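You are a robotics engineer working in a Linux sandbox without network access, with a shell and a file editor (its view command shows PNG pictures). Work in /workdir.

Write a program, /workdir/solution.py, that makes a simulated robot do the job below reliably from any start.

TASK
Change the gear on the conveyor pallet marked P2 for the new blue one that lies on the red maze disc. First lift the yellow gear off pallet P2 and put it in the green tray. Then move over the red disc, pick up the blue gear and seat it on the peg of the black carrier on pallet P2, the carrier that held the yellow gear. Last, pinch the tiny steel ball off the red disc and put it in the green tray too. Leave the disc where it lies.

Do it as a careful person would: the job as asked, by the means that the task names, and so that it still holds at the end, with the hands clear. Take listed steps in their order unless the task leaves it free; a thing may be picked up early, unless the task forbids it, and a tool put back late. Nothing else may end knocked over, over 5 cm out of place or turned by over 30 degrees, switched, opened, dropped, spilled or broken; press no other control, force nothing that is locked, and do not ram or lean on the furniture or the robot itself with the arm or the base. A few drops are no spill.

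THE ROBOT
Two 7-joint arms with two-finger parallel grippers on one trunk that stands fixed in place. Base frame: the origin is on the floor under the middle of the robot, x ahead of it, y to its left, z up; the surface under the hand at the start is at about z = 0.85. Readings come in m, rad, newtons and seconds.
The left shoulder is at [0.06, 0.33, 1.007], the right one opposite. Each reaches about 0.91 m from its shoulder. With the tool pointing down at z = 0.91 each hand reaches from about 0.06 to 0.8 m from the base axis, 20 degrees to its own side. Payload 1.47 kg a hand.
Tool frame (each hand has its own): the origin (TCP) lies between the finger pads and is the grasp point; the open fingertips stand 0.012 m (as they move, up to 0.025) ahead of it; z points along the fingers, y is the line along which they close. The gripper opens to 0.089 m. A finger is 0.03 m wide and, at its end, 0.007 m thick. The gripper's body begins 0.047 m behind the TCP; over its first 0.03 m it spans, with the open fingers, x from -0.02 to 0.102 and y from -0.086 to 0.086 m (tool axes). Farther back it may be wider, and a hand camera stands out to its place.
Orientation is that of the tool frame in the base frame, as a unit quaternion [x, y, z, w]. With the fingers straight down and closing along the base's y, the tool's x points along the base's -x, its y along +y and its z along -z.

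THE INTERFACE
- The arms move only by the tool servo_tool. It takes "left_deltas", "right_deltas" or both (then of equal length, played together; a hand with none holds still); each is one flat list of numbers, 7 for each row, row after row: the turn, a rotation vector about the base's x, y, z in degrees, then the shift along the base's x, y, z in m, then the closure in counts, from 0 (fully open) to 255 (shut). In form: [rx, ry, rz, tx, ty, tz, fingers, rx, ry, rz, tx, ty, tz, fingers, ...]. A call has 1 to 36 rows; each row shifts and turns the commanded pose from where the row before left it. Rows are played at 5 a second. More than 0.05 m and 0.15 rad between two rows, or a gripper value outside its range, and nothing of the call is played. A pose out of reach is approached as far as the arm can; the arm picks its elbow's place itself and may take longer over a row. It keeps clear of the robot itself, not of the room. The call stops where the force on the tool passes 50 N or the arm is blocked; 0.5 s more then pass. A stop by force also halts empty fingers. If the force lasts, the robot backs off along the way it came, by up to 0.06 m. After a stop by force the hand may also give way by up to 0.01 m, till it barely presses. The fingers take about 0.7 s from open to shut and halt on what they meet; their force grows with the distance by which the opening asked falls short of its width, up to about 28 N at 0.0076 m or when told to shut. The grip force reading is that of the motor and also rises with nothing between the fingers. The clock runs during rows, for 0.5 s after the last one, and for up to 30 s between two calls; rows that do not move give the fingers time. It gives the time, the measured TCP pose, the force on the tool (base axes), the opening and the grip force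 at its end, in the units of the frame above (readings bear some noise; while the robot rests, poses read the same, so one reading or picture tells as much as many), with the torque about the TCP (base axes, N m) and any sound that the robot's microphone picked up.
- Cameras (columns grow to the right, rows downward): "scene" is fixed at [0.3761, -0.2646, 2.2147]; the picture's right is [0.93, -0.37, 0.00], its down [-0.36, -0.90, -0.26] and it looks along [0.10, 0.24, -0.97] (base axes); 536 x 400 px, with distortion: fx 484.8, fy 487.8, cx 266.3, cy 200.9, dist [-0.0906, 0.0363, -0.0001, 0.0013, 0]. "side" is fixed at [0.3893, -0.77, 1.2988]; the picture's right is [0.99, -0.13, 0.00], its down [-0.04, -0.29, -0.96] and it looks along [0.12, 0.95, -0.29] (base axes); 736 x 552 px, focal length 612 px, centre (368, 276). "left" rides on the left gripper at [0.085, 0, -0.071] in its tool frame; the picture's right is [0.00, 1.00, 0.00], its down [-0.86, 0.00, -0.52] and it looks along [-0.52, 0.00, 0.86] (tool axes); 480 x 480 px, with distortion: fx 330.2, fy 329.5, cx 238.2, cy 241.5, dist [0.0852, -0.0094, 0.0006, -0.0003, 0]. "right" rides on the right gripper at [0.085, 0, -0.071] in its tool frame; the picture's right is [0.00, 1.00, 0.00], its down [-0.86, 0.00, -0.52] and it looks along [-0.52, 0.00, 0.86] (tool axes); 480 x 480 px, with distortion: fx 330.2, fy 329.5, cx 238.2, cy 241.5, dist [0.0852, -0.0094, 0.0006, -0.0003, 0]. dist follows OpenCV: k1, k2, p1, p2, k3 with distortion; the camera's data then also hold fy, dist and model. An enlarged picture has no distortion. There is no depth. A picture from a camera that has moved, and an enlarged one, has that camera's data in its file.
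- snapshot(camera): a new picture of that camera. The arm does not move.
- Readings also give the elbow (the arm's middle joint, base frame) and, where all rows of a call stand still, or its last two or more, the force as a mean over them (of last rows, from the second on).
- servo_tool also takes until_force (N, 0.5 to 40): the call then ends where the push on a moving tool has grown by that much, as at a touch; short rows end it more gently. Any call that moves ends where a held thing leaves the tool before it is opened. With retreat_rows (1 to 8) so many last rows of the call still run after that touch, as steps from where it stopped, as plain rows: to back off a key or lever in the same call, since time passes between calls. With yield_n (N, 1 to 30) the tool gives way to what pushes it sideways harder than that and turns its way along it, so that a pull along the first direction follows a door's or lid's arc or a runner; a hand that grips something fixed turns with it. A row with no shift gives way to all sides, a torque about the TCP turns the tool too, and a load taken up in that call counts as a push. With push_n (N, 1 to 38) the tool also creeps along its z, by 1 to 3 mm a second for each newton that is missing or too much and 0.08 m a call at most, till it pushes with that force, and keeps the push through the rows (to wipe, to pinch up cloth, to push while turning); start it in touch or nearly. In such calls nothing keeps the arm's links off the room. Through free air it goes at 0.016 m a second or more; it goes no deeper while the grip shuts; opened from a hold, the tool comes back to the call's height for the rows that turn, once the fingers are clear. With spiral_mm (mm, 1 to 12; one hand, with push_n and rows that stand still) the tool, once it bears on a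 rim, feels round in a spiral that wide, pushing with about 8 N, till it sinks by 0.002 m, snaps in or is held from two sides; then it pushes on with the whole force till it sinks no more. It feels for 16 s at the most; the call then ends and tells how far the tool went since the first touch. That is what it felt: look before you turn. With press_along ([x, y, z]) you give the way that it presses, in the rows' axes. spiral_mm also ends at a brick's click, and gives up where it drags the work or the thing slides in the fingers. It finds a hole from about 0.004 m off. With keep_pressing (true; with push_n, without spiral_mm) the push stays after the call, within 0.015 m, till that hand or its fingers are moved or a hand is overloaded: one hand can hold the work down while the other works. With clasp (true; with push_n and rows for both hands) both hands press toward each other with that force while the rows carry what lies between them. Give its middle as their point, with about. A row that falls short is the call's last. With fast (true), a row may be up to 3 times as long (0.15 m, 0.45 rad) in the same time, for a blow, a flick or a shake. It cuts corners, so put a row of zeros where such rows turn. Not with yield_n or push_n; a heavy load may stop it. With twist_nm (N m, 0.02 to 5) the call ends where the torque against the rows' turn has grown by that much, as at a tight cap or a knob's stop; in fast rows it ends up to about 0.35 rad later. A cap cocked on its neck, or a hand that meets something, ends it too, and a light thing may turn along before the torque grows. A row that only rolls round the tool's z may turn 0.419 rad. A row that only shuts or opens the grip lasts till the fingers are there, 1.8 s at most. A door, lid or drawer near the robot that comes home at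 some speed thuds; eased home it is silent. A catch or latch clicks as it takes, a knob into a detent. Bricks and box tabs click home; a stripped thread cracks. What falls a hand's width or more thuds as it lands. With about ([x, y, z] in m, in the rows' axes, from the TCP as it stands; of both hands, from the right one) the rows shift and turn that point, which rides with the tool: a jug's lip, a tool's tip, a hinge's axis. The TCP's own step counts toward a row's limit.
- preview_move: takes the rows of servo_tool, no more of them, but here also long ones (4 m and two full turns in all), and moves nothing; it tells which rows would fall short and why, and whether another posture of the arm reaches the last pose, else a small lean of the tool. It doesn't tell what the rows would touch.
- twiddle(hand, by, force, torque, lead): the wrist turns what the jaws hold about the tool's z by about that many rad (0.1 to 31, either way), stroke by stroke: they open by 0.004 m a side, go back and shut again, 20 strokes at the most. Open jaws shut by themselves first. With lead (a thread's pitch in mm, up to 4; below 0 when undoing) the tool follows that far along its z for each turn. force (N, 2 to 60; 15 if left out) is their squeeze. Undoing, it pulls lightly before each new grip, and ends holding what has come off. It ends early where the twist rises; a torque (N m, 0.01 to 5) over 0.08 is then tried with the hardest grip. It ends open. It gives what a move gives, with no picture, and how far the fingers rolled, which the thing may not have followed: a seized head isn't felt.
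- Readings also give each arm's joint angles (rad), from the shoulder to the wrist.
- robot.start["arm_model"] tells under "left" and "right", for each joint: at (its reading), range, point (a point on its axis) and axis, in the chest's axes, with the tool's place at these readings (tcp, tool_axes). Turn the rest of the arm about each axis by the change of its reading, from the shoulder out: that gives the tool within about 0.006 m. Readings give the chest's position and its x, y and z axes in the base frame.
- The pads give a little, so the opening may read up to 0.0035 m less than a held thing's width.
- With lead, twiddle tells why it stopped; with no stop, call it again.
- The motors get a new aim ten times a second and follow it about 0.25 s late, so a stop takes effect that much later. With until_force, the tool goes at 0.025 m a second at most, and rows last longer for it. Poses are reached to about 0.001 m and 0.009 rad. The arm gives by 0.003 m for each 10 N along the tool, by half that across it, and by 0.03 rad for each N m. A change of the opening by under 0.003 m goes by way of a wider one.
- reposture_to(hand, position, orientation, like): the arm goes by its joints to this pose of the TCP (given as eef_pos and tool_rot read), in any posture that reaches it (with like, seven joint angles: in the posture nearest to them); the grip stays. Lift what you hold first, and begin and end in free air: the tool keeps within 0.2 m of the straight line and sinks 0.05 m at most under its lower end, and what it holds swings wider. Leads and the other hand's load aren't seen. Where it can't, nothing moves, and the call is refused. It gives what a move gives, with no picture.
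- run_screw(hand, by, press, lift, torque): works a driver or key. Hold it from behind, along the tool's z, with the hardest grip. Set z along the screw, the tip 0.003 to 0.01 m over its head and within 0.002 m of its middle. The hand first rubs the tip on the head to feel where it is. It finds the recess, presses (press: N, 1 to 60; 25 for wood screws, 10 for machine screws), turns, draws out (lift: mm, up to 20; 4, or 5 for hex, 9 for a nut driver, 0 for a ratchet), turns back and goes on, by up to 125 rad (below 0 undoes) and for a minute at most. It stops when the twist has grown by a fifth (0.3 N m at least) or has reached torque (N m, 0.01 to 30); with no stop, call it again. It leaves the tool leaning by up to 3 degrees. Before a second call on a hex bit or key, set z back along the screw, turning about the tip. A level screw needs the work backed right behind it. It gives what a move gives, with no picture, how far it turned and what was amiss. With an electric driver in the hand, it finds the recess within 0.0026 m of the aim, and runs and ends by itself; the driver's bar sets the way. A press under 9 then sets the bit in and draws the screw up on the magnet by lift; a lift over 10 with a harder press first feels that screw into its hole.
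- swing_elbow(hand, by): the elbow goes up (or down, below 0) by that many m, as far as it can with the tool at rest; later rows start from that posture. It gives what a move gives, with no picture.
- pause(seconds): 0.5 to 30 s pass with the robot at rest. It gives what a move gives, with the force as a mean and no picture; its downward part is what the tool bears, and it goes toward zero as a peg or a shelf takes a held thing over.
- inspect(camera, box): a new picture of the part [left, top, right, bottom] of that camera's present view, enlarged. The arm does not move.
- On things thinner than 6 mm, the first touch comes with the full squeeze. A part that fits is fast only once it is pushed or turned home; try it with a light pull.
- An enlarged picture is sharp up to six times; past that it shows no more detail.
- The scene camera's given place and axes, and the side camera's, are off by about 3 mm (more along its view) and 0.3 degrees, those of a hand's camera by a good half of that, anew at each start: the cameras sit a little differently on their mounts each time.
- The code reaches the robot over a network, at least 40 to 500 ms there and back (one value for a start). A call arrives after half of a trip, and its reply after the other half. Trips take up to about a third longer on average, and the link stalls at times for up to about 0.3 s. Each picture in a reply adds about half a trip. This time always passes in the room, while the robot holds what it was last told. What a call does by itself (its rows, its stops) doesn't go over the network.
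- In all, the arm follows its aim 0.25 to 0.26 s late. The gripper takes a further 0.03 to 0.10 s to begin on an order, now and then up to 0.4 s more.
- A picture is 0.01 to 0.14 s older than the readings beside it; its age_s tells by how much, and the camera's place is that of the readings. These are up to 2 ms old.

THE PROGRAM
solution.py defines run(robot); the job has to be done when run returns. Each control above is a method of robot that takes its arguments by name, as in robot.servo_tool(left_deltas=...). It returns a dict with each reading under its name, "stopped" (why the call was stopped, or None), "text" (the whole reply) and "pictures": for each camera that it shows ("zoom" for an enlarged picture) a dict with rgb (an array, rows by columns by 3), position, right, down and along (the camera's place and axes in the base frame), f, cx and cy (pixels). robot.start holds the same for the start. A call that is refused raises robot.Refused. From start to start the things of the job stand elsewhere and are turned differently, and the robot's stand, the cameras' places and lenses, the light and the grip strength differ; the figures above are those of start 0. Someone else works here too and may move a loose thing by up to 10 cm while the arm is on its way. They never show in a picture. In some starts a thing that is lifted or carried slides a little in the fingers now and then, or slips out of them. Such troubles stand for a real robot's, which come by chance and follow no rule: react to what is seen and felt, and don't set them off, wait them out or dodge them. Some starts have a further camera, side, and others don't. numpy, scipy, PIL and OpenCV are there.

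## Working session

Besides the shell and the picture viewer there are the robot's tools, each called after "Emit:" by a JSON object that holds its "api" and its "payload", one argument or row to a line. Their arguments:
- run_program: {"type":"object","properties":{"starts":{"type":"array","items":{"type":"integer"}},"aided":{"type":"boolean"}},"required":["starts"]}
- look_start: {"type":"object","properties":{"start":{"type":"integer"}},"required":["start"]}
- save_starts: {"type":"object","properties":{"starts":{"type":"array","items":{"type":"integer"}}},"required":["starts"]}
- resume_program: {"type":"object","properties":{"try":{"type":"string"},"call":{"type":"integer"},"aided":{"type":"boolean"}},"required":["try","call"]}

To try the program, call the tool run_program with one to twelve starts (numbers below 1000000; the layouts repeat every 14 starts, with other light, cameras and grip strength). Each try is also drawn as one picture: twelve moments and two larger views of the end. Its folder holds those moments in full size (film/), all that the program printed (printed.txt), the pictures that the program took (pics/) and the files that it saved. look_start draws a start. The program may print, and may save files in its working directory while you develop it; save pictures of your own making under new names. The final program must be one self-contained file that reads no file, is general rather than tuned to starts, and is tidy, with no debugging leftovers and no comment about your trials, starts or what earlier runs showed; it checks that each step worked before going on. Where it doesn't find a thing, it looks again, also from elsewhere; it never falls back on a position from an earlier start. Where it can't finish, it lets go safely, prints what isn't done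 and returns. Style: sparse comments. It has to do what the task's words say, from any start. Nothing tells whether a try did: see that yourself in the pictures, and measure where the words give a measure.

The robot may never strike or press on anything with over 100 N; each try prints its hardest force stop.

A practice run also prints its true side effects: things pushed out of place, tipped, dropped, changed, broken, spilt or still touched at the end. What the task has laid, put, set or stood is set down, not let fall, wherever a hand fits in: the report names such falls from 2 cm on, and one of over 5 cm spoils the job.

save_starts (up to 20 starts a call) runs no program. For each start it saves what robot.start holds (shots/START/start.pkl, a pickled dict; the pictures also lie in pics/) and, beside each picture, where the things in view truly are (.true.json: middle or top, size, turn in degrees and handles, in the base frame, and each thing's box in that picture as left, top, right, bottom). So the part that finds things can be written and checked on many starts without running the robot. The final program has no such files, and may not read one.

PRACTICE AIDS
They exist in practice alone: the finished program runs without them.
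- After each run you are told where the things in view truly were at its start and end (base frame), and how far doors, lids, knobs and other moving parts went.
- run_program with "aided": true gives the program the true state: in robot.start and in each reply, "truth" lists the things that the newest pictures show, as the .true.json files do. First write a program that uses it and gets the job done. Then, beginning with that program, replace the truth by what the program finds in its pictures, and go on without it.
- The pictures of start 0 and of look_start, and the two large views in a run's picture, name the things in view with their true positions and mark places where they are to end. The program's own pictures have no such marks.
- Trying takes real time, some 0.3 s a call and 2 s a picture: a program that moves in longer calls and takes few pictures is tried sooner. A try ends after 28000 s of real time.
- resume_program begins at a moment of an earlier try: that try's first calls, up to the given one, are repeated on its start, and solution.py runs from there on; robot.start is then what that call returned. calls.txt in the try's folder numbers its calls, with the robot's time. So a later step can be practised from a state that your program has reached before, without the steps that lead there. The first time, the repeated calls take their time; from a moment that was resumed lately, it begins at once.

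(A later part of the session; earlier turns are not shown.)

```bash
cd /workdir && cat dev/p2_more.py
```

```text
def tumbled_places(part, view, near):
    """The likeliest poses of a gear that may lie any way up."""
    turns = np.array([[turn, lean, phase * 90 / part.teeth] for lean in range(10, 91, 10) for phase in range(4)
                      for turn in np.arange(0, 360, 12 / np.sin(np.radians(lean)))])
    turns = Rotation.from_euler("ZYZ", turns, degrees=True).as_matrix()
    places, tried = [], []
    for contour in view.blobs(part):
        middle = view.rays([cv2.minEnclosingCircle(contour.astype(np.float32))[0]])[0]
        size = np.arccos(np.clip(view.rays(contour) @ middle, -1, 1)).max()
        centre = view.position + middle * 1.06 * part.radius / np.sin(size)
        edge = view.edges(part, contour)
        if len(edge) < 30 or centre[2] < BENCH - 0.04 or apart(centre, near) > 0.25:
            continue
        if any(np.linalg.norm(centre - other) < 0.01 for other in tried):
            continue
        tried.append(centre)
        rays = view.rays(spread(edge, 80))

        def misfit(place):
            return np.minimum(abs(graze(part, *place, view.position, rays)), 0.003).mean()

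        starts = sorted(((centre, axes) for axes in turns), key=misfit)[:8]
        fitted = [fit(part, view, spread(edge, 80), *start, range(6), 1.5) for start in starts]
        places += [(misfit(place), place) for place in fitted]
    return [place for _, place in sorted(places, key=lambda entry: entry[0])[:4]]


def see_gear(view, known):
    """A gear at rest near where it was known to be; after a fall it may lean or stand on its teeth."""
    part = known.part
    flat = detect(part, view, BENCH + 0.015, BENCH + 0.22, known.centre, 0.25, known)
    if flat and flat.support > 0.68:
        return flat
    gears = [refine(part, view, known.centre, known.axes, range(6))]
    if not (gears[0] and gears[0].support > 0.6):
        gears += [refine(part, view, *place, range(6)) for place in tumbled_places(part, view, known.centre)]
    gears = [gear for gear in gears if gear and gear.lean > 5 and gear.support > (flat.support + 0.08 if flat else 0)]
    if not gears:
        return flat
    gear = max(gears, key=lambda gear: gear.support)
    return gear if gear.axes[2, 2] > 0 else gear._replace(axes=gear.axes * [1, -1, -1])


def see_held_gear(view, known):
    """A gear in the fingers, where it was or after a slide."""
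    best = known._replace(support=0.5)
    for slide in (0, 0.008, 0.016):
        gear = refine(known.part, view, known.centre - slide * UP, known.axes, range(6))
        if gear and gear.support > best.support:
            best = gear
        if best.support > 0.62:
            break
    return best


def see_disc(view, known):
    """The disc, from the rim round its red patches."""
    level = known.top
    gap = max(3, int(0.012 * view.scale(known.centre)))
    mask = cv2.morphologyEx((view.tint(DISC) > 0.12).astype(np.uint8), cv2.MORPH_CLOSE, np.ones((gap, gap), np.uint8))
    contours = cv2.findContours(mask, cv2.RETR_EXTERNAL, cv2.CHAIN_APPROX_NONE)[0]
    if not contours:
        return None
    contour = max(contours, key=cv2.contourArea)[:, 0].astype(float)
    contour = contour[view.sees(contour)]
    if len(contour) < 60:
        return None
    rim = view.on_level(spread(contour, 200), level)[:, :2]
    fitted = least_squares(lambda c: np.linalg.norm(rim - c, axis=1) - DISC.radius + 0.002, rim.mean(0), loss="cauchy", f_scale=0.003)
    on_rim = rim[np.abs(fitted.fun) < 0.005] - fitted.x
    support = len(set(azimuth(on_rim.T) // 10)) / 36
    return Thing(DISC, np.array([*fitted.x, known.centre[2]]), known.axes, support)


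def ball_scores(view, centres):
    """For a grid of places, how much a ball's circle there stands out, by being pale and by having a round outline."""
    pixels, turns = view.project(centres), np.arange(0, 360, 15)
    size = BALL_RADIUS * view.f / ((centres - view.position) @ view.axes[:, 2:])

    def ring(image, share):
        circles = [(pixels + share * size * heading(turn)[:2]).astype(np.float32) for turn in turns]
        return np.array([cv2.remap(image, circle, None, cv2.INTER_LINEAR, borderMode=cv2.BORDER_REPLICATE)
                         for circle in circles])

    pale = np.log(cv2.GaussianBlur(view.rgb.min(2), (0, 0), 0.6) + 20)
    contrast = np.sort(np.clip(ring(pale, 0.7) - ring(pale, 1.3), -0.1, 0.7), axis=0)[3:14].mean(0)

    shades = np.log(cv2.GaussianBlur(view.rgb, (0, 0), max(0.7, 0.08 * size.mean())) + 20)
    slope = (np.gradient(shades, axis=1) + 1j * np.gradient(shades, axis=0)) * size.mean()
    grain = (slope ** 2).mean(2) / ((np.abs(slope) ** 2).mean(2) + 0.15 ** 2)
    grain = np.dstack([grain.real, grain.imag]).astype(np.float32)
    radial = np.array([heading(2 * turn)[:2] for turn in turns])
    outline, wider = (np.einsum("tijk,tk->ij", ring(grain, share), radial) / len(turns) for share in (0.97, 1.35))
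    return (contrast + outline - 0.7 * np.maximum(wider, 0)) * view.sees(pixels, 6)


def peak(scores, places):
    """The middle of the highest peak, and its height."""
    top = np.unravel_index(scores.argmax(), scores.shape)
    crest = (scores >= 0.92 * scores[top]) & (np.linalg.norm(places - places[top], axis=-1) < BALL_RADIUS)
    return places[crest].mean(0), scores[top]
```

```bash
cd /workdir && cat dev/p3_motion.py
```

```text
# ---------------------------------------------------------------- the cell and the arms

OPEN = 0.089
ROOM_TO_TRAVEL = 0.027
HOVER = 0.055
CAMERA = np.array([0.085, 0.0, -0.071])
SHOULDER = np.array([0.06, 0.33, 1.007])


class Pose(namedtuple("Pose", "position axes")):
    """A frame, or a stack of frames."""

    def raised(self, height):
        return Pose(self.position + np.multiply.outer(height, UP), self.axes)

    def backed(self, distance):
        """A tool pose moved upward in the plane between its fingers."""
        way = UP - self.axes[:, 1] * self.axes[2, 1]
        return Pose(self.position + distance * way / np.linalg.norm(way), self.axes)

    def carry(self, points):
        return self.position[..., None, :] + points @ np.swapaxes(self.axes, -1, -2)

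    def then(self, inner):
        return Pose(self.position + (self.axes @ inner.position[..., None])[..., 0], self.axes @ inner.axes)

    def inverse(self):
        return Pose(-self.position @ self.axes, self.axes.T)

    def pick(self, index):
        return Pose(self.position[index], self.axes[index])


def stack(poses):
    return Pose(*(np.array(column) for column in zip(*poses)))


def frame(thing):
    return Pose(thing.centre, thing.axes)


def turn_between(a, b):
    return np.degrees(Rotation.from_matrix(a @ np.swapaxes(b, -1, -2)).magnitude())


def tool_axes(turn, tilt):
    """Fingers down, leaning by `tilt` toward the heading `turn`, which is the camera's side."""
    cos, sin = np.cos(np.radians(tilt)), np.sin(np.radians(tilt))
    return yawed(turn) @ np.array([[cos, 0, sin], [0, -1, 0], [sin, 0, -cos]])


def tool_turn(axes):
    return np.degrees(np.arctan2(axes[..., 0, 1], -axes[..., 1, 1]))


def fingertip(width):
    """How far ahead of the TCP the fingers end at an opening."""
    return np.sqrt(0.055 ** 2 - (width / 2 - 0.009) ** 2) - 0.03


def gripper_hull(width):
    """Points on the gripper's outside, in the tool frame."""
    side = [(0, 0), (0.007, 0), (0.014, 0.01), (0.014, 0.02), (0.015, 0.03), (0.018, 0.04), (0.027, 0.048),
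            (0.036, 0.056), (0.045, 0.064), (0.048, 0.075)]
    points = [(x, sign * (width / 2 + out), fingertip(width) - back)
              for out, back in side for sign in (-1, 1) for x in (-0.015, 0, 0.015)]
    for back, near, far, half in ((0.044, -0.025, 0.025, 0.052), (0.062, 0.075, 0.111, 0.02), (0.08, -0.059, -0.03, 0.018),
                                  (0.08, -0.03, 0.03, 0.052), (0.12, -0.059, 0.111, 0.02), (0.18, -0.05, 0.05, 0.05)):
        points += [(x, y, -back) for x in np.linspace(near, far, 4) for y in np.linspace(-half, half, 1 + int(half * 130))]
    return np.array(points)


def corner_gap(beside, above):
    return box_outline(np.maximum(beside + 1, 0), np.maximum(above + 1, 0), 1, 1)


class Cell(dict):
    """What stands where, by part."""

    @property
    def seat(self):
        return self[CARRIER].centre + UP * CARRIER.height / 2

    @property
    def inward(self):
        """The level direction from the conveyor toward the robot."""
        across = self[CARRIER].axes[:, 1]
        return -across * np.sign(across @ self.seat)

    def off_conveyor(self, points):
        return (points - self.seat) @ self.inward

    def on_bench(self, origin, alongs, outs):
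        """Points on the bench, so far from an origin along the conveyor and away from it."""
        left = np.cross(self.inward, UP)
        return [origin * [1, 1, 0] + UP * BENCH + along * left + out * self.inward for along in alongs for out in outs]

    def landing(self, point, part):
        """The nearest spot of bare bench in front of a point on the conveyor."""
        out = BRACKET_REACH + ROOM_TO_TRAVEL + YELLOW.radius + 0.015 - self.off_conveyor(point)
        spots = self.on_bench(point, (0, -0.02, 0.02, -0.04, 0.04, -0.06, 0.06), [out])
        return next((spot for spot in spots if self[DISC].outside(spot) > part.radius), spots[0])

    def room(self, points, without):
        """The level distance from points to the nearest thing or edge on the bench."""
        out = self.off_conveyor(points)
        gaps = [np.abs(thing.outside(points)) for part, thing in self.items() if part is not without]
        return np.min(gaps + [out - PALLET_HALF_WIDTH, BENCH_FRONT - out], axis=0)

    def note_fall(self, part, point):
        """Expect a thing that fell from a point on whatever lies below."""
        if self.off_conveyor(point) < PALLET_HALF_WIDTH:
            ground = self.seat[2]
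        else:
            ground = self[DISC].top if self[DISC].outside(point) < 0 else BENCH
        self[part] = Thing(part, np.array([*point[:2], ground + part.height / 2]), yawed(0), 0)

    def ball_places(self, middle, radius, step):
        """A grid of places where the ball could rest, and how far a pale spot can be trusted at each."""
        x, y = np.mgrid[-radius:radius:step, -radius:radius:step]
        places = np.stack([middle[0] + x, middle[1] + y, np.full_like(x, BENCH + BALL_RADIUS)], -1)
        off_disc, off_tray = self[DISC].outside(places), self[TRAY].outside(places)
        trust = 1.0 * (self.off_conveyor(places) > BENCH_BACK) * (np.minimum(off_disc, off_tray) > 0.008)
        on_disc, in_tray = off_disc < 0.002, off_tray < -TRAY_WALL
        places[on_disc, 2], trust[on_disc] = self[DISC].top + BALL_RADIUS, 0.55
        places[in_tray, 2], trust[in_tray] = BENCH + TRAY_FLOOR + BALL_RADIUS, 1.0
        return places, trust * (np.hypot(x, y) < radius)

    def clearance(self, points, without=None):
        """The least distance from each set of points to the things around."""
        z = points[..., 2]
        from_shoulder = np.hypot(points[..., 0] - SHOULDER[0], np.abs(points[..., 1]) - SHOULDER[1])
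        gaps = [z - BENCH, corner_gap(from_shoulder - 0.1, z - SHOULDER[2] - 0.1)]
        for part, thing in self.items():
            if part is not without:
                beside = thing.outside(points)
                beside = np.abs(beside + TRAY_WALL / 2) - TRAY_WALL / 2 if part is TRAY else beside
                gaps.append(corner_gap(beside, np.abs((points - thing.centre) @ thing.axes[:, 2]) - part.height / 2))
        if CARRIER in self:
            along, out = (points - self.seat) @ self[CARRIER].axes[:, 0], self.off_conveyor(points)
            above = z - self.seat[2]
            gaps.append(corner_gap(np.hypot(along, out) - PEG_RADIUS, above - PEG_HEIGHT))
            gaps.append(corner_gap(np.hypot(np.abs(along) - PIN_OFFSET, out) - PIN_RADIUS, above - PIN_HEIGHT))
            past_end = np.abs(along) - PALLET_HALF_LENGTH
            gaps.append(corner_gap(np.maximum(out - PALLET_HALF_WIDTH, past_end), above + 0.004))
            gaps.append(corner_gap(np.maximum(out - PALLET_HALF_WIDTH, PALLET_GAP - past_end), above - PIN_HEIGHT))
            gaps.append(corner_gap(out - PALLET_HALF_WIDTH, above + TRACK_BELOW_SEAT))
            fittings = np.minimum(corner_gap(out - BRACKET_REACH, above + 0.004), corner_gap(out - BENCH_BACK, z - BENCH - 0.05))
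            gaps.append(np.maximum(fittings, 0.007))
        return np.min(gaps, axis=(0, -1))


class Arm:
    """One arm with its gripper and camera. `load` is the held part, with the tool's pose in its frame."""

    def __init__(self, robot, name, readings, cell):
        self.robot, self.name, self.readings, self.cell = robot, name, readings, cell
        self.side = 1 if name == "left" else -1
        self.shoulder = SHOULDER * [1, self.side, 1]
        self.closure, self.load, self.parked = 0, None, False
        self.fingertip_errors, self.dead_ends = [], []

    @property
    def pose(self):
        return Pose(np.array(self.readings[f"{self.name}_eef_pos"]),
                    Rotation.from_quat(self.readings[f"{self.name}_tool_rot"]).as_matrix())

    @property
    def width(self):
        return self.readings[f"{self.name}_gripper_width"]

    def view_of(self, picture):
        """A picture of this hand's camera, less the mounting error that the fingertips have shown."""
        one, other = np.median(self.fingertip_errors or [(0.0, 0.0)], axis=0)
        return View(picture, np.multiply(picture["along"], 1.1 * (other - one)) - self.pose.axes[:, 1] * (one + other) / 2)

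    def look(self):
        picture = self.robot.snapshot(camera=self.name)["pictures"][self.name]
        if self.width > OPEN - 0.002:
            errors = fingertip_errors(View(picture), *self.pose, self.width)
            if np.isfinite(errors).all():
                self.fingertip_errors.append(errors)
        return self.view_of(picture)

    def look_closely(self, view, target, radius):
        """An enlarged picture of what lies within `radius` of a point of the present view."""
        size = view.rgb.shape[0]
        half = int(np.clip(radius * view.scale(target), size / 12, size / 2))
        x, y = np.clip(view.project(target), half, size - half).astype(int).tolist()
        reply = self.robot.inspect(camera=self.name, box=[x - half, y - half, x + half, y + half])
        return self.view_of(reply["pictures"]["zoom"])

    def bearing(self, position):
        return azimuth((position - self.shoulder).T)

    def strain(self, poses):
        """How awkward tool poses are for the arm; infinite where it cannot take them."""
        down = poses.axes[..., 2]
        arm = poses.position - 0.247 * down - self.shoulder
        across = arm - down * np.sum(arm * down, -1, keepdims=True)
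        wrist = arm - 0.076 * across / np.linalg.norm(across, axis=-1, keepdims=True)
        span = np.linalg.norm(wrist, axis=-1)
        bearing = self.bearing(poses.position)
        roll = wrap(tool_turn(poses.axes) - bearing)
        lean = (down[..., 0] + 1j * down[..., 1]) * np.exp(-1j * np.radians(bearing))
        forearm = np.arccos(np.clip((0.035 + span ** 2) / (0.702 * span), -1, 1)) - np.arcsin(wrist[..., 2] / span)
        bend = 78 - np.degrees(forearm + np.arcsin(lean.real))
        cost = ((np.maximum(span - 0.58, 0) / 0.03) ** 2 + (np.maximum(0.26 - span, 0) / 0.05) ** 2 + (roll / 100) ** 2
                + (lean.imag / 0.3) ** 2 + (np.maximum(20 - bend, 0) / 12) ** 2)
        return np.where((span > 0.636) | (span < 0.17) | (np.abs(roll) > 150) | (down[..., 2] > -0.54), np.inf, cost)

    def rate(self, poses, hull, without=None, lift=True):
        """The cost of each pose: strain, also where the hand lifts off it, and nearness of the hull to things."""
        cost = self.strain(poses)
        if lift:
            height = np.clip(BENCH + CONVEYOR_ABOVE_BENCH - poses.position[:, 2], HOVER, 0.1)
            cost = np.maximum(cost, self.strain(poses.raised(height)))
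        for pose in self.dead_ends:
            cost += 3 * (np.linalg.norm(poses.position - pose.position, axis=1) < 0.04) * (turn_between(poses.axes, pose.axes) < 15)
        possible = np.isfinite(cost)
        if possible.any():
            gap = self.cell.clearance(poses.pick(possible).carry(hull), without)
            cost[possible] += np.where(gap < 0.003, np.inf, (np.maximum(0.013 - gap, 0) / 0.004) ** 2)
        return cost

    def choose(self, poses, hull, without=None, like=None):
        """The best of some poses; `like` is one to keep to unless another is clearly better."""
        cost = self.rate(poses, hull, without)
        if like is not None:
            cost += np.minimum(turn_between(poses.axes, like.axes) / 8, 3)
            cost += np.minimum(np.linalg.norm(poses.position - like.position, axis=1) / 0.008, 3)
        if not np.isfinite(cost.min()):
            raise Trouble(f"the {self.name} hand has no way in")
        return poses.pick(cost.argmin())

    def held(self):
        return Thing(self.load.part, *self.pose.then(self.load.hold.inverse()), 0)

    def hull(self):
        points = gripper_hull(self.width)
        if self.load:
            points = np.vstack([points, self.load.hold.inverse().carry(self.load.part.rims[:, ::9].reshape(-1, 3))])
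        return points

    def play(self, poses, **options):
        """Run through tool poses, one a row; tells why the arm stopped early, if it did."""
        rows, last = [], self.pose
        for pose in poses:
            turn = Rotation.from_matrix(pose.axes @ last.axes.T).as_rotvec(degrees=True)
            rows.append([*turn, *(pose.position - last.position), self.closure])
            last = pose
        for first in range(0, len(rows), 36):
            deltas = {f"{self.name}_deltas": np.ravel(rows[first:first + 36]).tolist()}
            self.readings.update(self.robot.servo_tool(**deltas, **options))
            if self.readings["stopped"]:
                break
        return self.readings["stopped"]

    def path(self, start, goal, step):
        """Poses from start to goal that unwind the wrist; an empty hand swings round the shoulder."""
        ends = []
        for pose in (start, goal):
            bearing, turn = self.bearing(pose.position), tool_turn(pose.axes)
            roll = wrap(turn - bearing)
            if abs(roll) > 150:
                joint = self.side * np.degrees(self.readings[f"{self.name}_joint angles"][6])
                roll = joint + wrap(roll - joint)
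            ends.append([bearing, apart(pose.position, self.shoulder), pose.position[2], bearing + roll,
                         *Rotation.from_matrix(yawed(-turn) @ pose.axes @ tool_axes(0, 0).T).as_rotvec()])
        swing, out, rise, turn, *lean = np.diff(ends, axis=0)[0]
        length = np.linalg.norm([np.radians(swing) * max(ends[0][1], ends[1][1]), out, rise])
        count = int(max(length / step, np.hypot(turn, np.degrees(np.linalg.norm(lean))) / 7.5)) + 1
        line = np.linspace(start.position, goal.position, count + 1)
        return [Pose(point if self.load else self.shoulder * [1, 1, 0] + radius * heading(bearing) + z * UP,
                     yawed(turn) @ Rotation.from_rotvec(lean).as_matrix() @ tool_axes(0, 0))
                for point, (bearing, radius, z, turn, *lean) in zip(line, np.linspace(*ends, count + 1))][1:]

    def follow(self, poses):
        stopped = self.play(poses)
        self.check_load()
        if stopped:
            raise Trouble(f"the {self.name} arm was stopped: {stopped}")

    def lowest_way(self, start, goal):
        """The two poses, over a start and over a goal, between which the hand clears everything."""
        hull, heights = self.hull(), np.arange(0, 0.3, 0.005)
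        ends = []
        for pose in (start, goal):
            gaps = self.cell.clearance(pose.carry(hull) + heights[:, None, None] * UP)
            ends.append(pose.raised(heights[np.argmax(gaps >= ROOM_TO_TRAVEL)]))
        for level in min(pose.position[2] for pose in ends) + heights[::2]:
            way = [pose.raised(max(0, level - pose.position[2])) for pose in ends]
            if self.cell.clearance(stack(self.path(*way, 0.01)).carry(hull)).min() > 0.9 * ROOM_TO_TRAVEL:
                break
        return way

    def travel(self, goal):
        """Go to a pose. A load is kept low over the bench, and crosses the conveyor's edge by the shortest way."""
        stops = [self.pose, goal]
        if self.load:
            outs = [self.cell.off_conveyor(pose.position) for pose in stops]
            if min(outs) < PALLET_HALF_WIDTH and max(outs) > BENCH_BACK:
                inner = stops[np.argmin(outs)]
                stops.insert(1, Pose(self.cell.landing(inner.position, self.load.part), inner.axes))
        corners = [stops[0], *(pose for leg in zip(stops, stops[1:]) for pose in self.lowest_way(*leg)), goal]
        legs = [(a, b) for a, b in zip(corners, corners[1:]) if not all(map(np.allclose, a, b))]
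        self.parked = False
        self.follow([pose for a, b in legs for pose in self.path(a, b, 0.035 if self.load else 0.04) + [b]])
        self.check_arrival(goal)

    def check_arrival(self, goal):
        if np.linalg.norm(self.pose.position - goal.position) > 0.01:
            raise self.blocked(goal, "fell short")

    def blocked(self, goal, reason):
        """Note a pose that could not be taken, so that the next try goes another way."""
        self.dead_ends.append(goal)
        return Trouble(f"the {self.name} hand {reason}")

    def settle(self, goal, tolerance):
        """Correct a small error until the hand stands over the goal."""
        for _ in range(3):
            if apart(self.pose.position, goal.position) > tolerance:
                self.follow(self.path(self.pose, goal, 0.01))

    def lower(self, goal, force, step=0.004):
        """Go down toward a pose until something is touched; tells whether that happened."""
        touched = self.play(self.path(self.pose, goal, step), until_force=force)
        self.check_load()
        if not touched:
            self.check_arrival(goal)
        return bool(touched)

    def line_up(self, goal, tolerance=0.0012):
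        """Come down to a pose in two stages, so that the second makes up for the first one's drift."""
        for stage in (goal.raised(0.012), goal):
            if self.pose.position[2] > stage.position[2] + 0.003 and self.lower(stage, 6):
                raise self.blocked(goal, "met something on its way down")
        self.settle(goal, tolerance)

    def feel_for_hole(self):
        self.play([self.pose] * 3, push_n=8, spiral_mm=6, press_along=[0, 0, -1])
        self.check_load()

    def rise(self, height):
        """Go straight up, gently, and stop where something holds the hand back."""
        goal = self.pose.raised(height)
        caught = self.play(self.path(self.pose, goal, 0.005), until_force=20)
        self.check_load()
        if caught:
            raise Trouble(f"the {self.name} hand was held back")

    def set_fingers(self, width):
        closure = round(np.interp(width, [0, 0.006, 0.019, 0.037, 0.054, 0.072, OPEN], [255, 240, 200, 150, 100, 50, 0]))
        if closure != self.closure:
            self.closure = closure
            self.play([self.pose])

    def let_go(self, width):
        """Open the fingers round a thing that stands, and leave it."""
        thing, self.load = self.held(), None
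        self.cell[thing.part] = thing
        self.set_fingers(width)
        self.rise(thing.part.height)

    def check_load(self):
        if self.load and self.width < 1.7 * self.load.part.radius - 0.005:
            part, self.load = self.load.part, None
            self.cell.note_fall(part, self.pose.position)
            raise Trouble(f"the {part.name} slipped out of the {self.name} hand")

    def park(self):
        if not self.parked:
            self.travel(Pose(self.shoulder + [0.14, 0.25 * self.side, 0.2], tool_axes(60 * self.side, 0)))
            self.parked = True
```

```bash
cd /workdir && cat dev/p4_job.py
```

```text
# ---------------------------------------------------------------- holding things

Load = namedtuple("Load", "part hold")
OTHER_FACE = Pose(np.zeros(3), np.diag([1.0, -1.0, -1.0]))
STEEPEST_FLAT_HOLD = 55
DEEP, SHALLOW = 0.006, 0.018  # from a gear's underside to the fingertips


def opening(part):
    return min(OPEN, 2 * part.radius + (0.016 if part.teeth else 0.014))


def grip_hull(part):
    """The hull of the gripper round a part, less the fingertips' ends, which are meant to go close to the ground."""
    width = opening(part)
    return np.minimum(gripper_hull(width), [1, 1, fingertip(width) - (0.004 if part.teeth else 0.013)])


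def grip_tilts(part):
    return (0, 12, 22, 30, 38, 48, 60, 75, 90) if part.teeth else (0,)


def holds(part, tilt=0, depth=DEEP):
    """Tool poses in a part's frame; on a gear, those in which the pads bear squarely on its teeth."""
    tip = fingertip(2 * part.radius)
    if part is BALL:
        return stack([Pose(UP * (tip - BALL_RADIUS), tool_axes(turn, 0)) for turn in range(0, 360, 10)])
    cos, sin = np.cos(np.radians(tilt)), np.sin(np.radians(tilt))
    height = depth + tip * cos + 0.015 * sin - part.height / 2
    off_palm = max(0, part.radius * sin + (part.height / 2 - height) * cos - 0.04)
    pitch = 360 / part.teeth
    turns = np.arange(0, 360, pitch / 2) if part.teeth % 2 else np.arange(pitch / 2, 360, pitch)
    poses = [Pose(UP * height - off_palm * axes[:, 2], axes) for axes in (tool_axes(turn + 90, tilt) for turn in turns)]
    return stack(poses + [OTHER_FACE.then(pose) for pose in poses])


def hold_on(thing, tool):
    """The load that a thing makes in a tool, with the face toward the hand's camera as its top."""
    hold = frame(thing).inverse().then(tool)
    return Load(thing.part, hold if hold.axes[2, 0] > hold.axes[2, 2] else OTHER_FACE.then(hold))


def placings(load, spots):
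    """Tool poses that have a load at one of the spots, turned any way: flat, or leaning so that it settles flat."""
    part, hold = load
    tilt = np.arccos(np.clip(-hold.axes[2, 2], -1, 1))
    if tilt > np.radians(STEEPEST_FLAT_HOLD):
        axes = Rotation.from_rotvec(np.cross(UP, hold.axes[:, 2]) / np.sin(tilt) * (tilt - np.radians(45))).as_matrix()
        hold = Pose(UP * (Thing(part, 0, axes, 0).half_height - part.height / 2), axes).then(hold)
    if not len(spots):
        raise Trouble(f"there is no room for the {part.name}")
    return stack([Pose(spot, yawed(turn)) for spot in spots for turn in range(0, 360, 10)]).then(hold)


def alike(a, b):
    return np.linalg.norm(a.position - b.position) < 0.008 and turn_between(a.axes, b.axes) < 6


# ---------------------------------------------------------------- the job

ATTEMPTS = 12


class Job:
    def __init__(self, robot):
        self.robot, self.cell = robot, Cell()
        readings = dict(robot.start)
        self.arms = [Arm(robot, name, readings, self.cell) for name in ("left", "right")]
        self.placed, self.false_balls = set(), []

    def call_on(self, arm):
        """Clear the way for one arm, or for none."""
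        for other in self.arms:
            if other is not arm:
                other.park()
        return arm

    # ---- finding

    def overview(self, parts):
        """Get rough places from the fixed cameras, with the arms out of the way; tells whether all were found."""
        self.call_on(None)
        for camera in ("scene", "side"):
            if parts and camera in self.robot.start["pictures"]:
                view = View(self.robot.snapshot(camera=camera)["pictures"][camera])
                parts = [part for part in parts if not self.see_roughly(part, view)]
        return not parts

    def see_roughly(self, part, view):
        def at_level(level):
            return detect(part, view, level + part.height / 2, level + part.height / 2, *WORKSPACE)

        if part.teeth and CARRIER in self.cell:
            thing = at_level(self.cell.seat[2])
            if thing is None or self.cell.off_conveyor(thing.centre) > BENCH_BACK:
                thing = at_level(BENCH + 0.01)
        else:
            thing = at_level(BENCH + {YELLOW: CONVEYOR_ABOVE_BENCH, BLUE: DISC.height}.get(part, 0))
        if thing:
            self.cell[part] = thing
        return bool(thing)

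    def viewpoint(self, arms, target, distance, like=None):
        """An arm and a pose from which its camera sees a target clear of the fingers and what they hold."""
        options = []
        for arm in arms:
            off_axis = np.radians(12 if arm.load else 27)
            aim = CAMERA + distance * np.array([-np.sin(off_axis), 0, np.cos(off_axis)])
            turns, tilts = np.mgrid[-90:91:15, 4:45:8].reshape(2, -1)
            axes = np.array([tool_axes(arm.bearing(target) + turn, tilt) for turn, tilt in zip(turns, tilts)])
            if like is None:
                cost = ((tilts - np.degrees(off_axis)) / 15) ** 2
            else:
                axes = np.vstack([axes, [like]])
                cost = turn_between(axes, like) / 10
            poses = Pose(target - axes @ aim, axes)
            cost += arm.rate(poses, arm.hull(), lift=False) + 2 * arm.parked
            options.append((cost.min(), arm, poses.pick(cost.argmin())))
        cost, arm, pose = min(options, key=lambda option: option[0])
        if not np.isfinite(cost):
            raise Trouble("no hand can get a view of the place")
        return arm, pose

    def look_at(self, target, distance, arms=None, like=None):
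        arm, pose = self.viewpoint(arms or self.arms, target, distance, like)
        self.call_on(arm).travel(pose)
        if not arm.load:
            arm.set_fingers(OPEN)
        return arm, arm.look()

    def see(self, part, view):
        """Update a part's place from a hand's picture; tells whether it is there."""
        known = self.cell[part]
        if part.teeth:
            thing = see_gear(view, known)
        elif part is DISC:
            thing = see_disc(view, known)
        else:
            thing = detect(part, view, known.centre[2], known.centre[2], known.centre, 0.25, known)
        if thing is None:
            return False
        as_known = np.linalg.norm(thing.centre - known.centre) < 0.005
        if thing.support < (0.2 if not part.teeth else 0.35 if as_known else 0.5):
            return False
        self.cell[part] = thing
        return True

    def find(self, part):
        """Look at a part from close by, searching for it if it is not where it was."""
        distance = 0.14 + 1.9 * part.radius
        for search in (lambda: part in self.cell, lambda: self.overview([part]), lambda: self.sweep(part)):
            if search():
                view = self.look_at(self.cell[part].centre, distance)[1]
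                if self.see(part, view):
                    return view
        raise Trouble(f"the {part.name} is not to be seen")

    def sweep(self, part):
        """Search the bench and the conveyor's near side with the hands' cameras."""
        return any(self.see_roughly(part, self.look_at(np.array([x, y, BENCH + 0.08]), 0.42)[1])
                   for x, y in ((0.55, -0.1), (0.5, 0.2), (0.45, 0.45), (0.35, 0.05), (0.4, -0.35)))

    def find_with(self, arm, part, distance, like=None):
        """Look for the tray or the carrier past what the hand holds."""
        for farther in (0, 0.05, 0.12):
            view = self.look_at(self.cell[part].centre, distance + farther, [arm], like)[1]
            self.see_load(arm, view)
            if self.see(part, view):
                return
        raise Trouble(f"the {part.name} is not to be seen")

    def see_load(self, arm, view):
        """Measure how a gear lies in the fingers; it may have slid."""
        if arm.load.part.teeth:
            arm.load = hold_on(see_held_gear(view, arm.held()), arm.pose)

    def check_tray(self, arm, view):
        """Make sure from right above that the tray still stands where it was measured from farther off."""
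        known = self.cell[TRAY]
        if self.see(TRAY, view) and apart(self.cell[TRAY].centre, known.centre) < 0.01:
            self.cell[TRAY] = known
            return
        self.find_with(arm, TRAY, 0.34)
        if YELLOW in self.placed:
            self.find_with(arm, YELLOW, 0.26)

    def see_ball(self, arm, view, radius, least):
        """Update the ball's place from an enlarged picture of where it should be; tells whether it is there."""
        known = self.cell[BALL].centre
        places, trust = self.cell.ball_places(known, radius, 0.0004)
        centre, score = peak(ball_scores(arm.look_closely(view, known, radius + 0.015), places) * trust, places)
        if score > least:
            self.cell[BALL] = Thing(BALL, centre, yawed(0), score)
        return score > least

    def scan_for_ball(self, middle):
        """Look at an area from several sides: glare and screws under the disc's cover do not agree between them."""
        places, trust = self.cell.ball_places(middle, 0.11, 0.0007)
        for miss in self.false_balls:
            trust[np.linalg.norm(places - miss, axis=-1) < 0.006] *= 0.8
        arm, scores = self.viewpoint(self.arms, middle, 0.24)[0], []
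        for turn, tilt in ((0, 27), (-70, 8), (0, 4), (70, 8), (35, 20), (-35, 36)):
            view = self.look_at(middle, 0.24, [arm], tool_axes(arm.bearing(middle) + turn, tilt))[1]
            scores.append(cv2.dilate(ball_scores(arm.look_closely(view, middle, 0.115), places), np.ones((5, 5))))
            if len(scores) > 2:
                centre, score = peak(np.sort(scores, axis=0)[-2:].mean(0) * trust, places)
                if score > 0.5:
                    break
        return Thing(BALL, centre, yawed(0), score)

    def find_ball(self):
        """Look where the ball was last; else search the disc, the tray and the bench, nearest first."""
        if BALL in self.cell and self.see_ball(*self.look_at(self.cell[BALL].centre, 0.22), 0.03, 0.42):
            return
        self.find(DISC)
        disc, tray = self.cell[DISC], self.cell[TRAY]
        last = self.cell.pop(BALL, disc).centre
        areas = [disc.centre + UP * DISC.height / 2, tray.centre - UP * TRAY.height / 2]
        areas += [spot for spot in self.cell.on_bench(disc.centre, np.arange(-0.45, 0.61, 0.15), (0.05, -0.08))
                  if abs(spot[1]) < 0.55]
        found = []
        for area in sorted(areas, key=lambda area: apart(area, last)):
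            found.append(self.scan_for_ball(area))
            if found[-1].support > 0.4:
                break
        ball = max(found, key=lambda ball: ball.support)
        if ball.support < 0.28:
            raise Trouble("the steel ball is not to be seen")
        self.cell[BALL] = ball

    # ---- planning

    def tray_spots(self, part, alongs, acrosses):
        z = TRAY_FLOOR + (part.height - TRAY.height) / 2
        return frame(self.cell[TRAY]).carry(np.array([[x, y, z] for x in alongs for y in acrosses]))

    def goals(self, part):
        """Where a part's middle may end."""
        if part is BLUE:
            return [self.cell.seat + UP * BLUE.height / 2]
        if part is YELLOW:
            return self.tray_spots(YELLOW, np.linspace(-0.036, 0.036, 9), (-0.01, 0, 0.01))
        return [spot for spot in self.tray_spots(BALL, np.arange(-0.07, 0.071, 0.005), (-0.024, -0.012, 0, 0.012, 0.024))
                if apart(spot, self.cell[YELLOW].centre) > YELLOW.radius + 0.018]

    def resting_places(self, part):
        """Free places on the bench, in line with the disc."""
        spots = self.cell.on_bench(self.cell[DISC].centre, np.arange(-0.3, 0.31, 0.04), (0, -0.04))
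        return [spot + UP * part.height / 2 for spot in spots
                if all(thing.outside(spot) > part.radius + 0.015 for other, thing in self.cell.items() if other is not part)]

    def plan(self, part, depth):
        """The arm and holds with which to take a part, and a place on the bench if it has to change hands or grip."""
        ways = [(arm, tilt) for arm in self.arms for tilt in grip_tilts(part)]
        hull, grips = grip_hull(part), {tilt: holds(part, tilt, depth) for tilt in grip_tilts(part)}

        def taking(place):
            return np.array([arm.rate(place.then(grips[tilt]), hull, part).min() + ((tilt - 22) / 25) ** 2
                             for arm, tilt in ways])

        def leaving(spots, wanted):
            return np.array([arm.rate(placings(Load(part, grips[tilt].pick(0)), spots), hull, part).min() if want else np.inf
                             for (arm, tilt), want in zip(ways, wanted)])

        first = taking(frame(self.cell[part]))
        last = leaving(self.goals(part), [tilt < STEEPEST_FLAT_HOLD for _, tilt in ways])
        options = [(first + last, 0.0, None)]
        if (first + last).min() > 8:
            options += [(first + leaving([spot], np.isfinite(first)), 4 + (taking(Pose(spot, yawed(0))) + last).min(), spot)
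                        for spot in self.resting_places(part)]
        costs, rest, spot = min(options, key=lambda option: option[0].min() + option[1])
        arm, tilt = ways[costs.argmin()]
        return (arm, grips[tilt], spot) if np.isfinite(costs.min() + rest) else None

    # ---- handling

    def home_in(self, arm, aim, height):
        """Hover over the pose that `aim` gives, until a picture from there bears it out."""
        goal = aim(None, None)
        for _ in range(5):
            arm.travel(goal.backed(height))
            goal, before = aim(arm.look(), goal), goal
            if alike(goal, before):
                return goal
        raise Trouble("the goal does not stay put")

    def take_gear(self, arm, part, grips):
        def aim(view, like):
            if view and not self.see(part, view):
                raise arm.blocked(like, f"does not see the {part.name} under it")
            return arm.choose(frame(self.cell[part]).then(grips), grip_hull(part), part, like)

        above = self.cell[part].half_height + 0.0195
        self.call_on(arm).set_fingers(OPEN)
        grasp = self.home_in(arm, aim, above + 0.021)
        arm.line_up(grasp.backed(above), 0.003)
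        grasp, before = aim(arm.look(), grasp), grasp
        if not alike(grasp, before):
            raise Trouble(f"the {part.name} has moved")
        arm.set_fingers(opening(part))
        arm.settle(grasp.backed(above), 0.0012)
        if arm.lower(grasp, 6) and arm.pose.position[2] > grasp.position[2] + 0.005:
            raise arm.blocked(grasp, f"came down on the {part.name}")
        arm.set_fingers(0)
        if abs(arm.width - 1.9 * part.radius) > 0.008:
            raise arm.blocked(grasp, f"missed the {part.name}")
        arm.load = hold_on(self.cell.pop(part), arm.pose)
        arm.rise(PEG_HEIGHT + 0.01)
        self.see_load(arm, arm.look())

    def take_ball(self, arm):
        def doubt(pinch, reason):
            self.false_balls.append(self.cell.pop(BALL).centre)
            return arm.blocked(pinch, reason)

        def aim(view, like):
            if view and not self.see_ball(arm, view, 0.007, 0.28):
                raise doubt(like, "does not see the steel ball under it")
            return arm.choose(frame(self.cell[BALL]).then(holds(BALL)), grip_hull(BALL), BALL, like)

        self.call_on(arm).set_fingers(opening(BALL))
        pinch = self.home_in(arm, aim, 0.035)
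        arm.line_up(pinch.raised(0.014), 0.0012)
        if not arm.lower(pinch.raised(-0.01), 3, 0.002) or arm.pose.position[2] > pinch.position[2] + 0.006:
            raise arm.blocked(pinch, "did not come down beside the steel ball")
        arm.set_fingers(0)
        if abs(arm.width - 2 * BALL_RADIUS) > BALL_RADIUS:
            raise doubt(pinch, "missed the steel ball")
        del self.cell[BALL]
        arm.load = Load(BALL, holds(BALL).pick(0))
        arm.rise(0.015)

    def draw_clear(self, part):
        """Slide a gear to where the fingers fit round it, with the shut fingertips' corner in its bore."""
        gear = self.cell[part]
        shifts = np.array([length * heading(turn) for length in (0.02, 0.04, 0.06) for turn in range(0, 360, 15)])
        shift = shifts[self.cell.room(gear.centre + shifts, part).argmax()]
        bore = gear.centre + gear.axes[:, 2] * (part.height / 2 - 0.004)
        axes = np.array([tool_axes(azimuth(shift) + turn, tilt) for turn in range(60, 301, 15) for tilt in (22, 34, 46)])
        starts, hull = Pose(bore - axes @ [-0.013, 0, fingertip(0)], axes), gripper_hull(0)
        ends = Pose(starts.position + shift, axes)
        costs = {arm: arm.rate(starts, hull, part) + arm.rate(ends, hull, part) for arm in self.arms}
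        arm = min(costs, key=lambda arm: costs[arm].min())
        if not np.isfinite(costs[arm].min()):
            raise Trouble(f"no hand can get at the {part.name}")
        touch = starts.pick(costs[arm].argmin())
        self.call_on(arm).set_fingers(0)
        arm.travel(touch.raised(0.04))
        arm.line_up(touch.raised(0.012))
        if not arm.lower(touch.raised(-0.012), 3, 0.002):
            raise arm.blocked(touch, f"did not meet the {part.name}")
        arm.play(arm.path(arm.pose, Pose(arm.pose.position + shift, touch.axes), 0.004), until_force=12)
        arm.rise(0.03)

    def hover_with_load(self, arm, spots, height, over_tray=False):
        def aim(view, like):
            if view:
                self.see_load(arm, view)
                if over_tray:
                    self.check_tray(arm, view)
            return arm.choose(placings(arm.load, spots()), grip_hull(arm.load.part), like=like)

        return self.home_in(arm, aim, height)

    def set_down(self, arm, spots, in_tray=False):
        goal = self.hover_with_load(arm, spots, TRAY.height + ROOM_TO_TRAVEL if in_tray else 0.04, in_tray)
        arm.line_up(goal.raised(0.015), 0.003)
        if not arm.lower(goal.raised(-0.015), 3.5, 0.0025) or arm.pose.position[2] > goal.position[2] + 0.014:
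            raise arm.blocked(goal, f"could not set the {arm.load.part.name} down")
        arm.let_go(opening(arm.load.part))

    def seat(self, arm):
        def seated():
            return arm.pose.position[2] < goal.position[2] + PEG_HEIGHT / 2

        hover = PEG_HEIGHT + ROOM_TO_TRAVEL + 0.003
        for _ in range(2):
            goal = arm.choose(placings(arm.load, self.goals(BLUE)), grip_hull(BLUE))
            arm.travel(Pose(goal.position + hover * UP - 0.045 * heading(tool_turn(goal.axes)), goal.axes))
            view = arm.look()
            self.see_load(arm, view)
            if not self.see(CARRIER, view):
                self.find_with(arm, CARRIER, 0.21, goal.axes)
            goal = self.hover_with_load(arm, lambda: self.goals(BLUE), hover)
            arm.line_up(goal.raised(PEG_HEIGHT + 0.005), 0.0009)
            if arm.lower(goal.raised(-0.01), 6, 0.003) and not seated():
                arm.feel_for_hole()
            if seated():
                return arm.let_go(opening(BLUE))
            arm.rise(0.02)
        raise arm.blocked(goal, "does not get the blue gear onto the peg")

    def move(self, part):
        """Bring a part from wherever it lies to its place, and look at it there."""
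        for _ in range(5):
            if part is BALL:
                self.find_ball()
            else:
                self.find(part)
            if part in self.placed and self.in_place(part):
                return
            self.placed.discard(part)
            thing = self.cell[part]
            if self.cell[TRAY].outside(thing.centre) < part.radius:
                self.find(TRAY)
            can_slide = part.teeth and thing.lean < 45 and thing.foot < BENCH + 0.04
            under_brackets = self.cell.off_conveyor(thing.centre) < BRACKET_REACH + part.radius + 0.005
            plan = None if can_slide and under_brackets else self.plan(part, DEEP)
            if plan is None and can_slide:
                self.draw_clear(part)
                continue
            plan = plan or self.plan(part, SHALLOW)
            if plan is None:
                raise Trouble(f"no hand can bring the {part.name} to its place")
            arm, grips, rest = plan
            if part is BALL:
                self.take_ball(arm)
            else:
                self.take_gear(arm, part, grips)
            if rest is not None:
                self.set_down(arm, lambda: [rest])
                continue
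            if part is BLUE:
                self.seat(arm)
            else:
                self.set_down(arm, lambda: self.goals(part), in_tray=True)
            self.placed.add(part)
        raise Trouble(f"the {part.name} does not come to rest in its place")

    # ---- checking

    def in_tray(self, part):
        tray, centre = self.cell[TRAY], self.cell[part].centre
        return tray.outside(centre) < -TRAY_WALL and centre[2] < tray.top - 0.015

    def in_place(self, part):
        thing, seat = self.cell[part], self.cell.seat
        if part is BLUE:
            return apart(thing.centre, seat) < 0.008 and abs(thing.foot - seat[2]) < 0.008 and thing.lean < 6
        return self.in_tray(part) and thing.lean < 6

    # ---- the steps

    def survey(self):
        self.overview([YELLOW, BLUE, TRAY, DISC])
        self.find(TRAY)
        view = self.find(YELLOW)
        seat = self.cell[YELLOW].centre - UP * YELLOW.height / 2
        self.cell[CARRIER] = Thing(CARRIER, seat - UP * CARRIER.height / 2, yawed(carrier_direction(view, seat)), 0)
        for part in (DISC, BLUE):
            if part not in self.cell:
                self.find(part)

    def fit_blue(self):
        if BLUE not in self.placed:
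            self.find(DISC)
        self.move(BLUE)

    def finish(self):
        """Clear the hands, and look once more at whatever no longer seems to be where it was left."""
        left = dict(self.cell)
        self.overview([YELLOW, BLUE])
        for part in (YELLOW, BLUE):
            if apart(self.cell[part].centre, left[part].centre) > 0.04:
                self.move(part)
        self.call_on(None)

    def free_hands(self):
        for arm in self.arms:
            if arm.load:
                self.set_down(arm, lambda: self.resting_places(arm.load.part))
            else:
                arm.set_fingers(min(OPEN, arm.width + 0.016))

    def withdraw(self):
        self.free_hands()
        self.call_on(None)

    def do(self, step):
        """Carry out a step, trying again after setbacks; tells whether it worked."""
        for attempt in range(ATTEMPTS):
            try:
                if attempt:
                    self.free_hands()
                step()
                return True
            except (Trouble, self.robot.Refused) as trouble:
                print(f"Setback: {trouble}")
        return False


def run(robot):
    job = Job(robot)
    steps = [("find the gears, the tray and the disc", job.survey),
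             ("put the yellow gear in the tray", lambda: job.move(YELLOW)),
             ("seat the blue gear on the peg", job.fit_blue),
             ("put the steel ball in the tray", lambda: job.move(BALL)),
             ("check the result with the hands clear", job.finish)]
    for index, (_, step) in enumerate(steps):
        if not job.do(step):
            job.do(job.withdraw)
            print("Not done:", "; ".join(name for name, _ in steps[index:]))
            return
```

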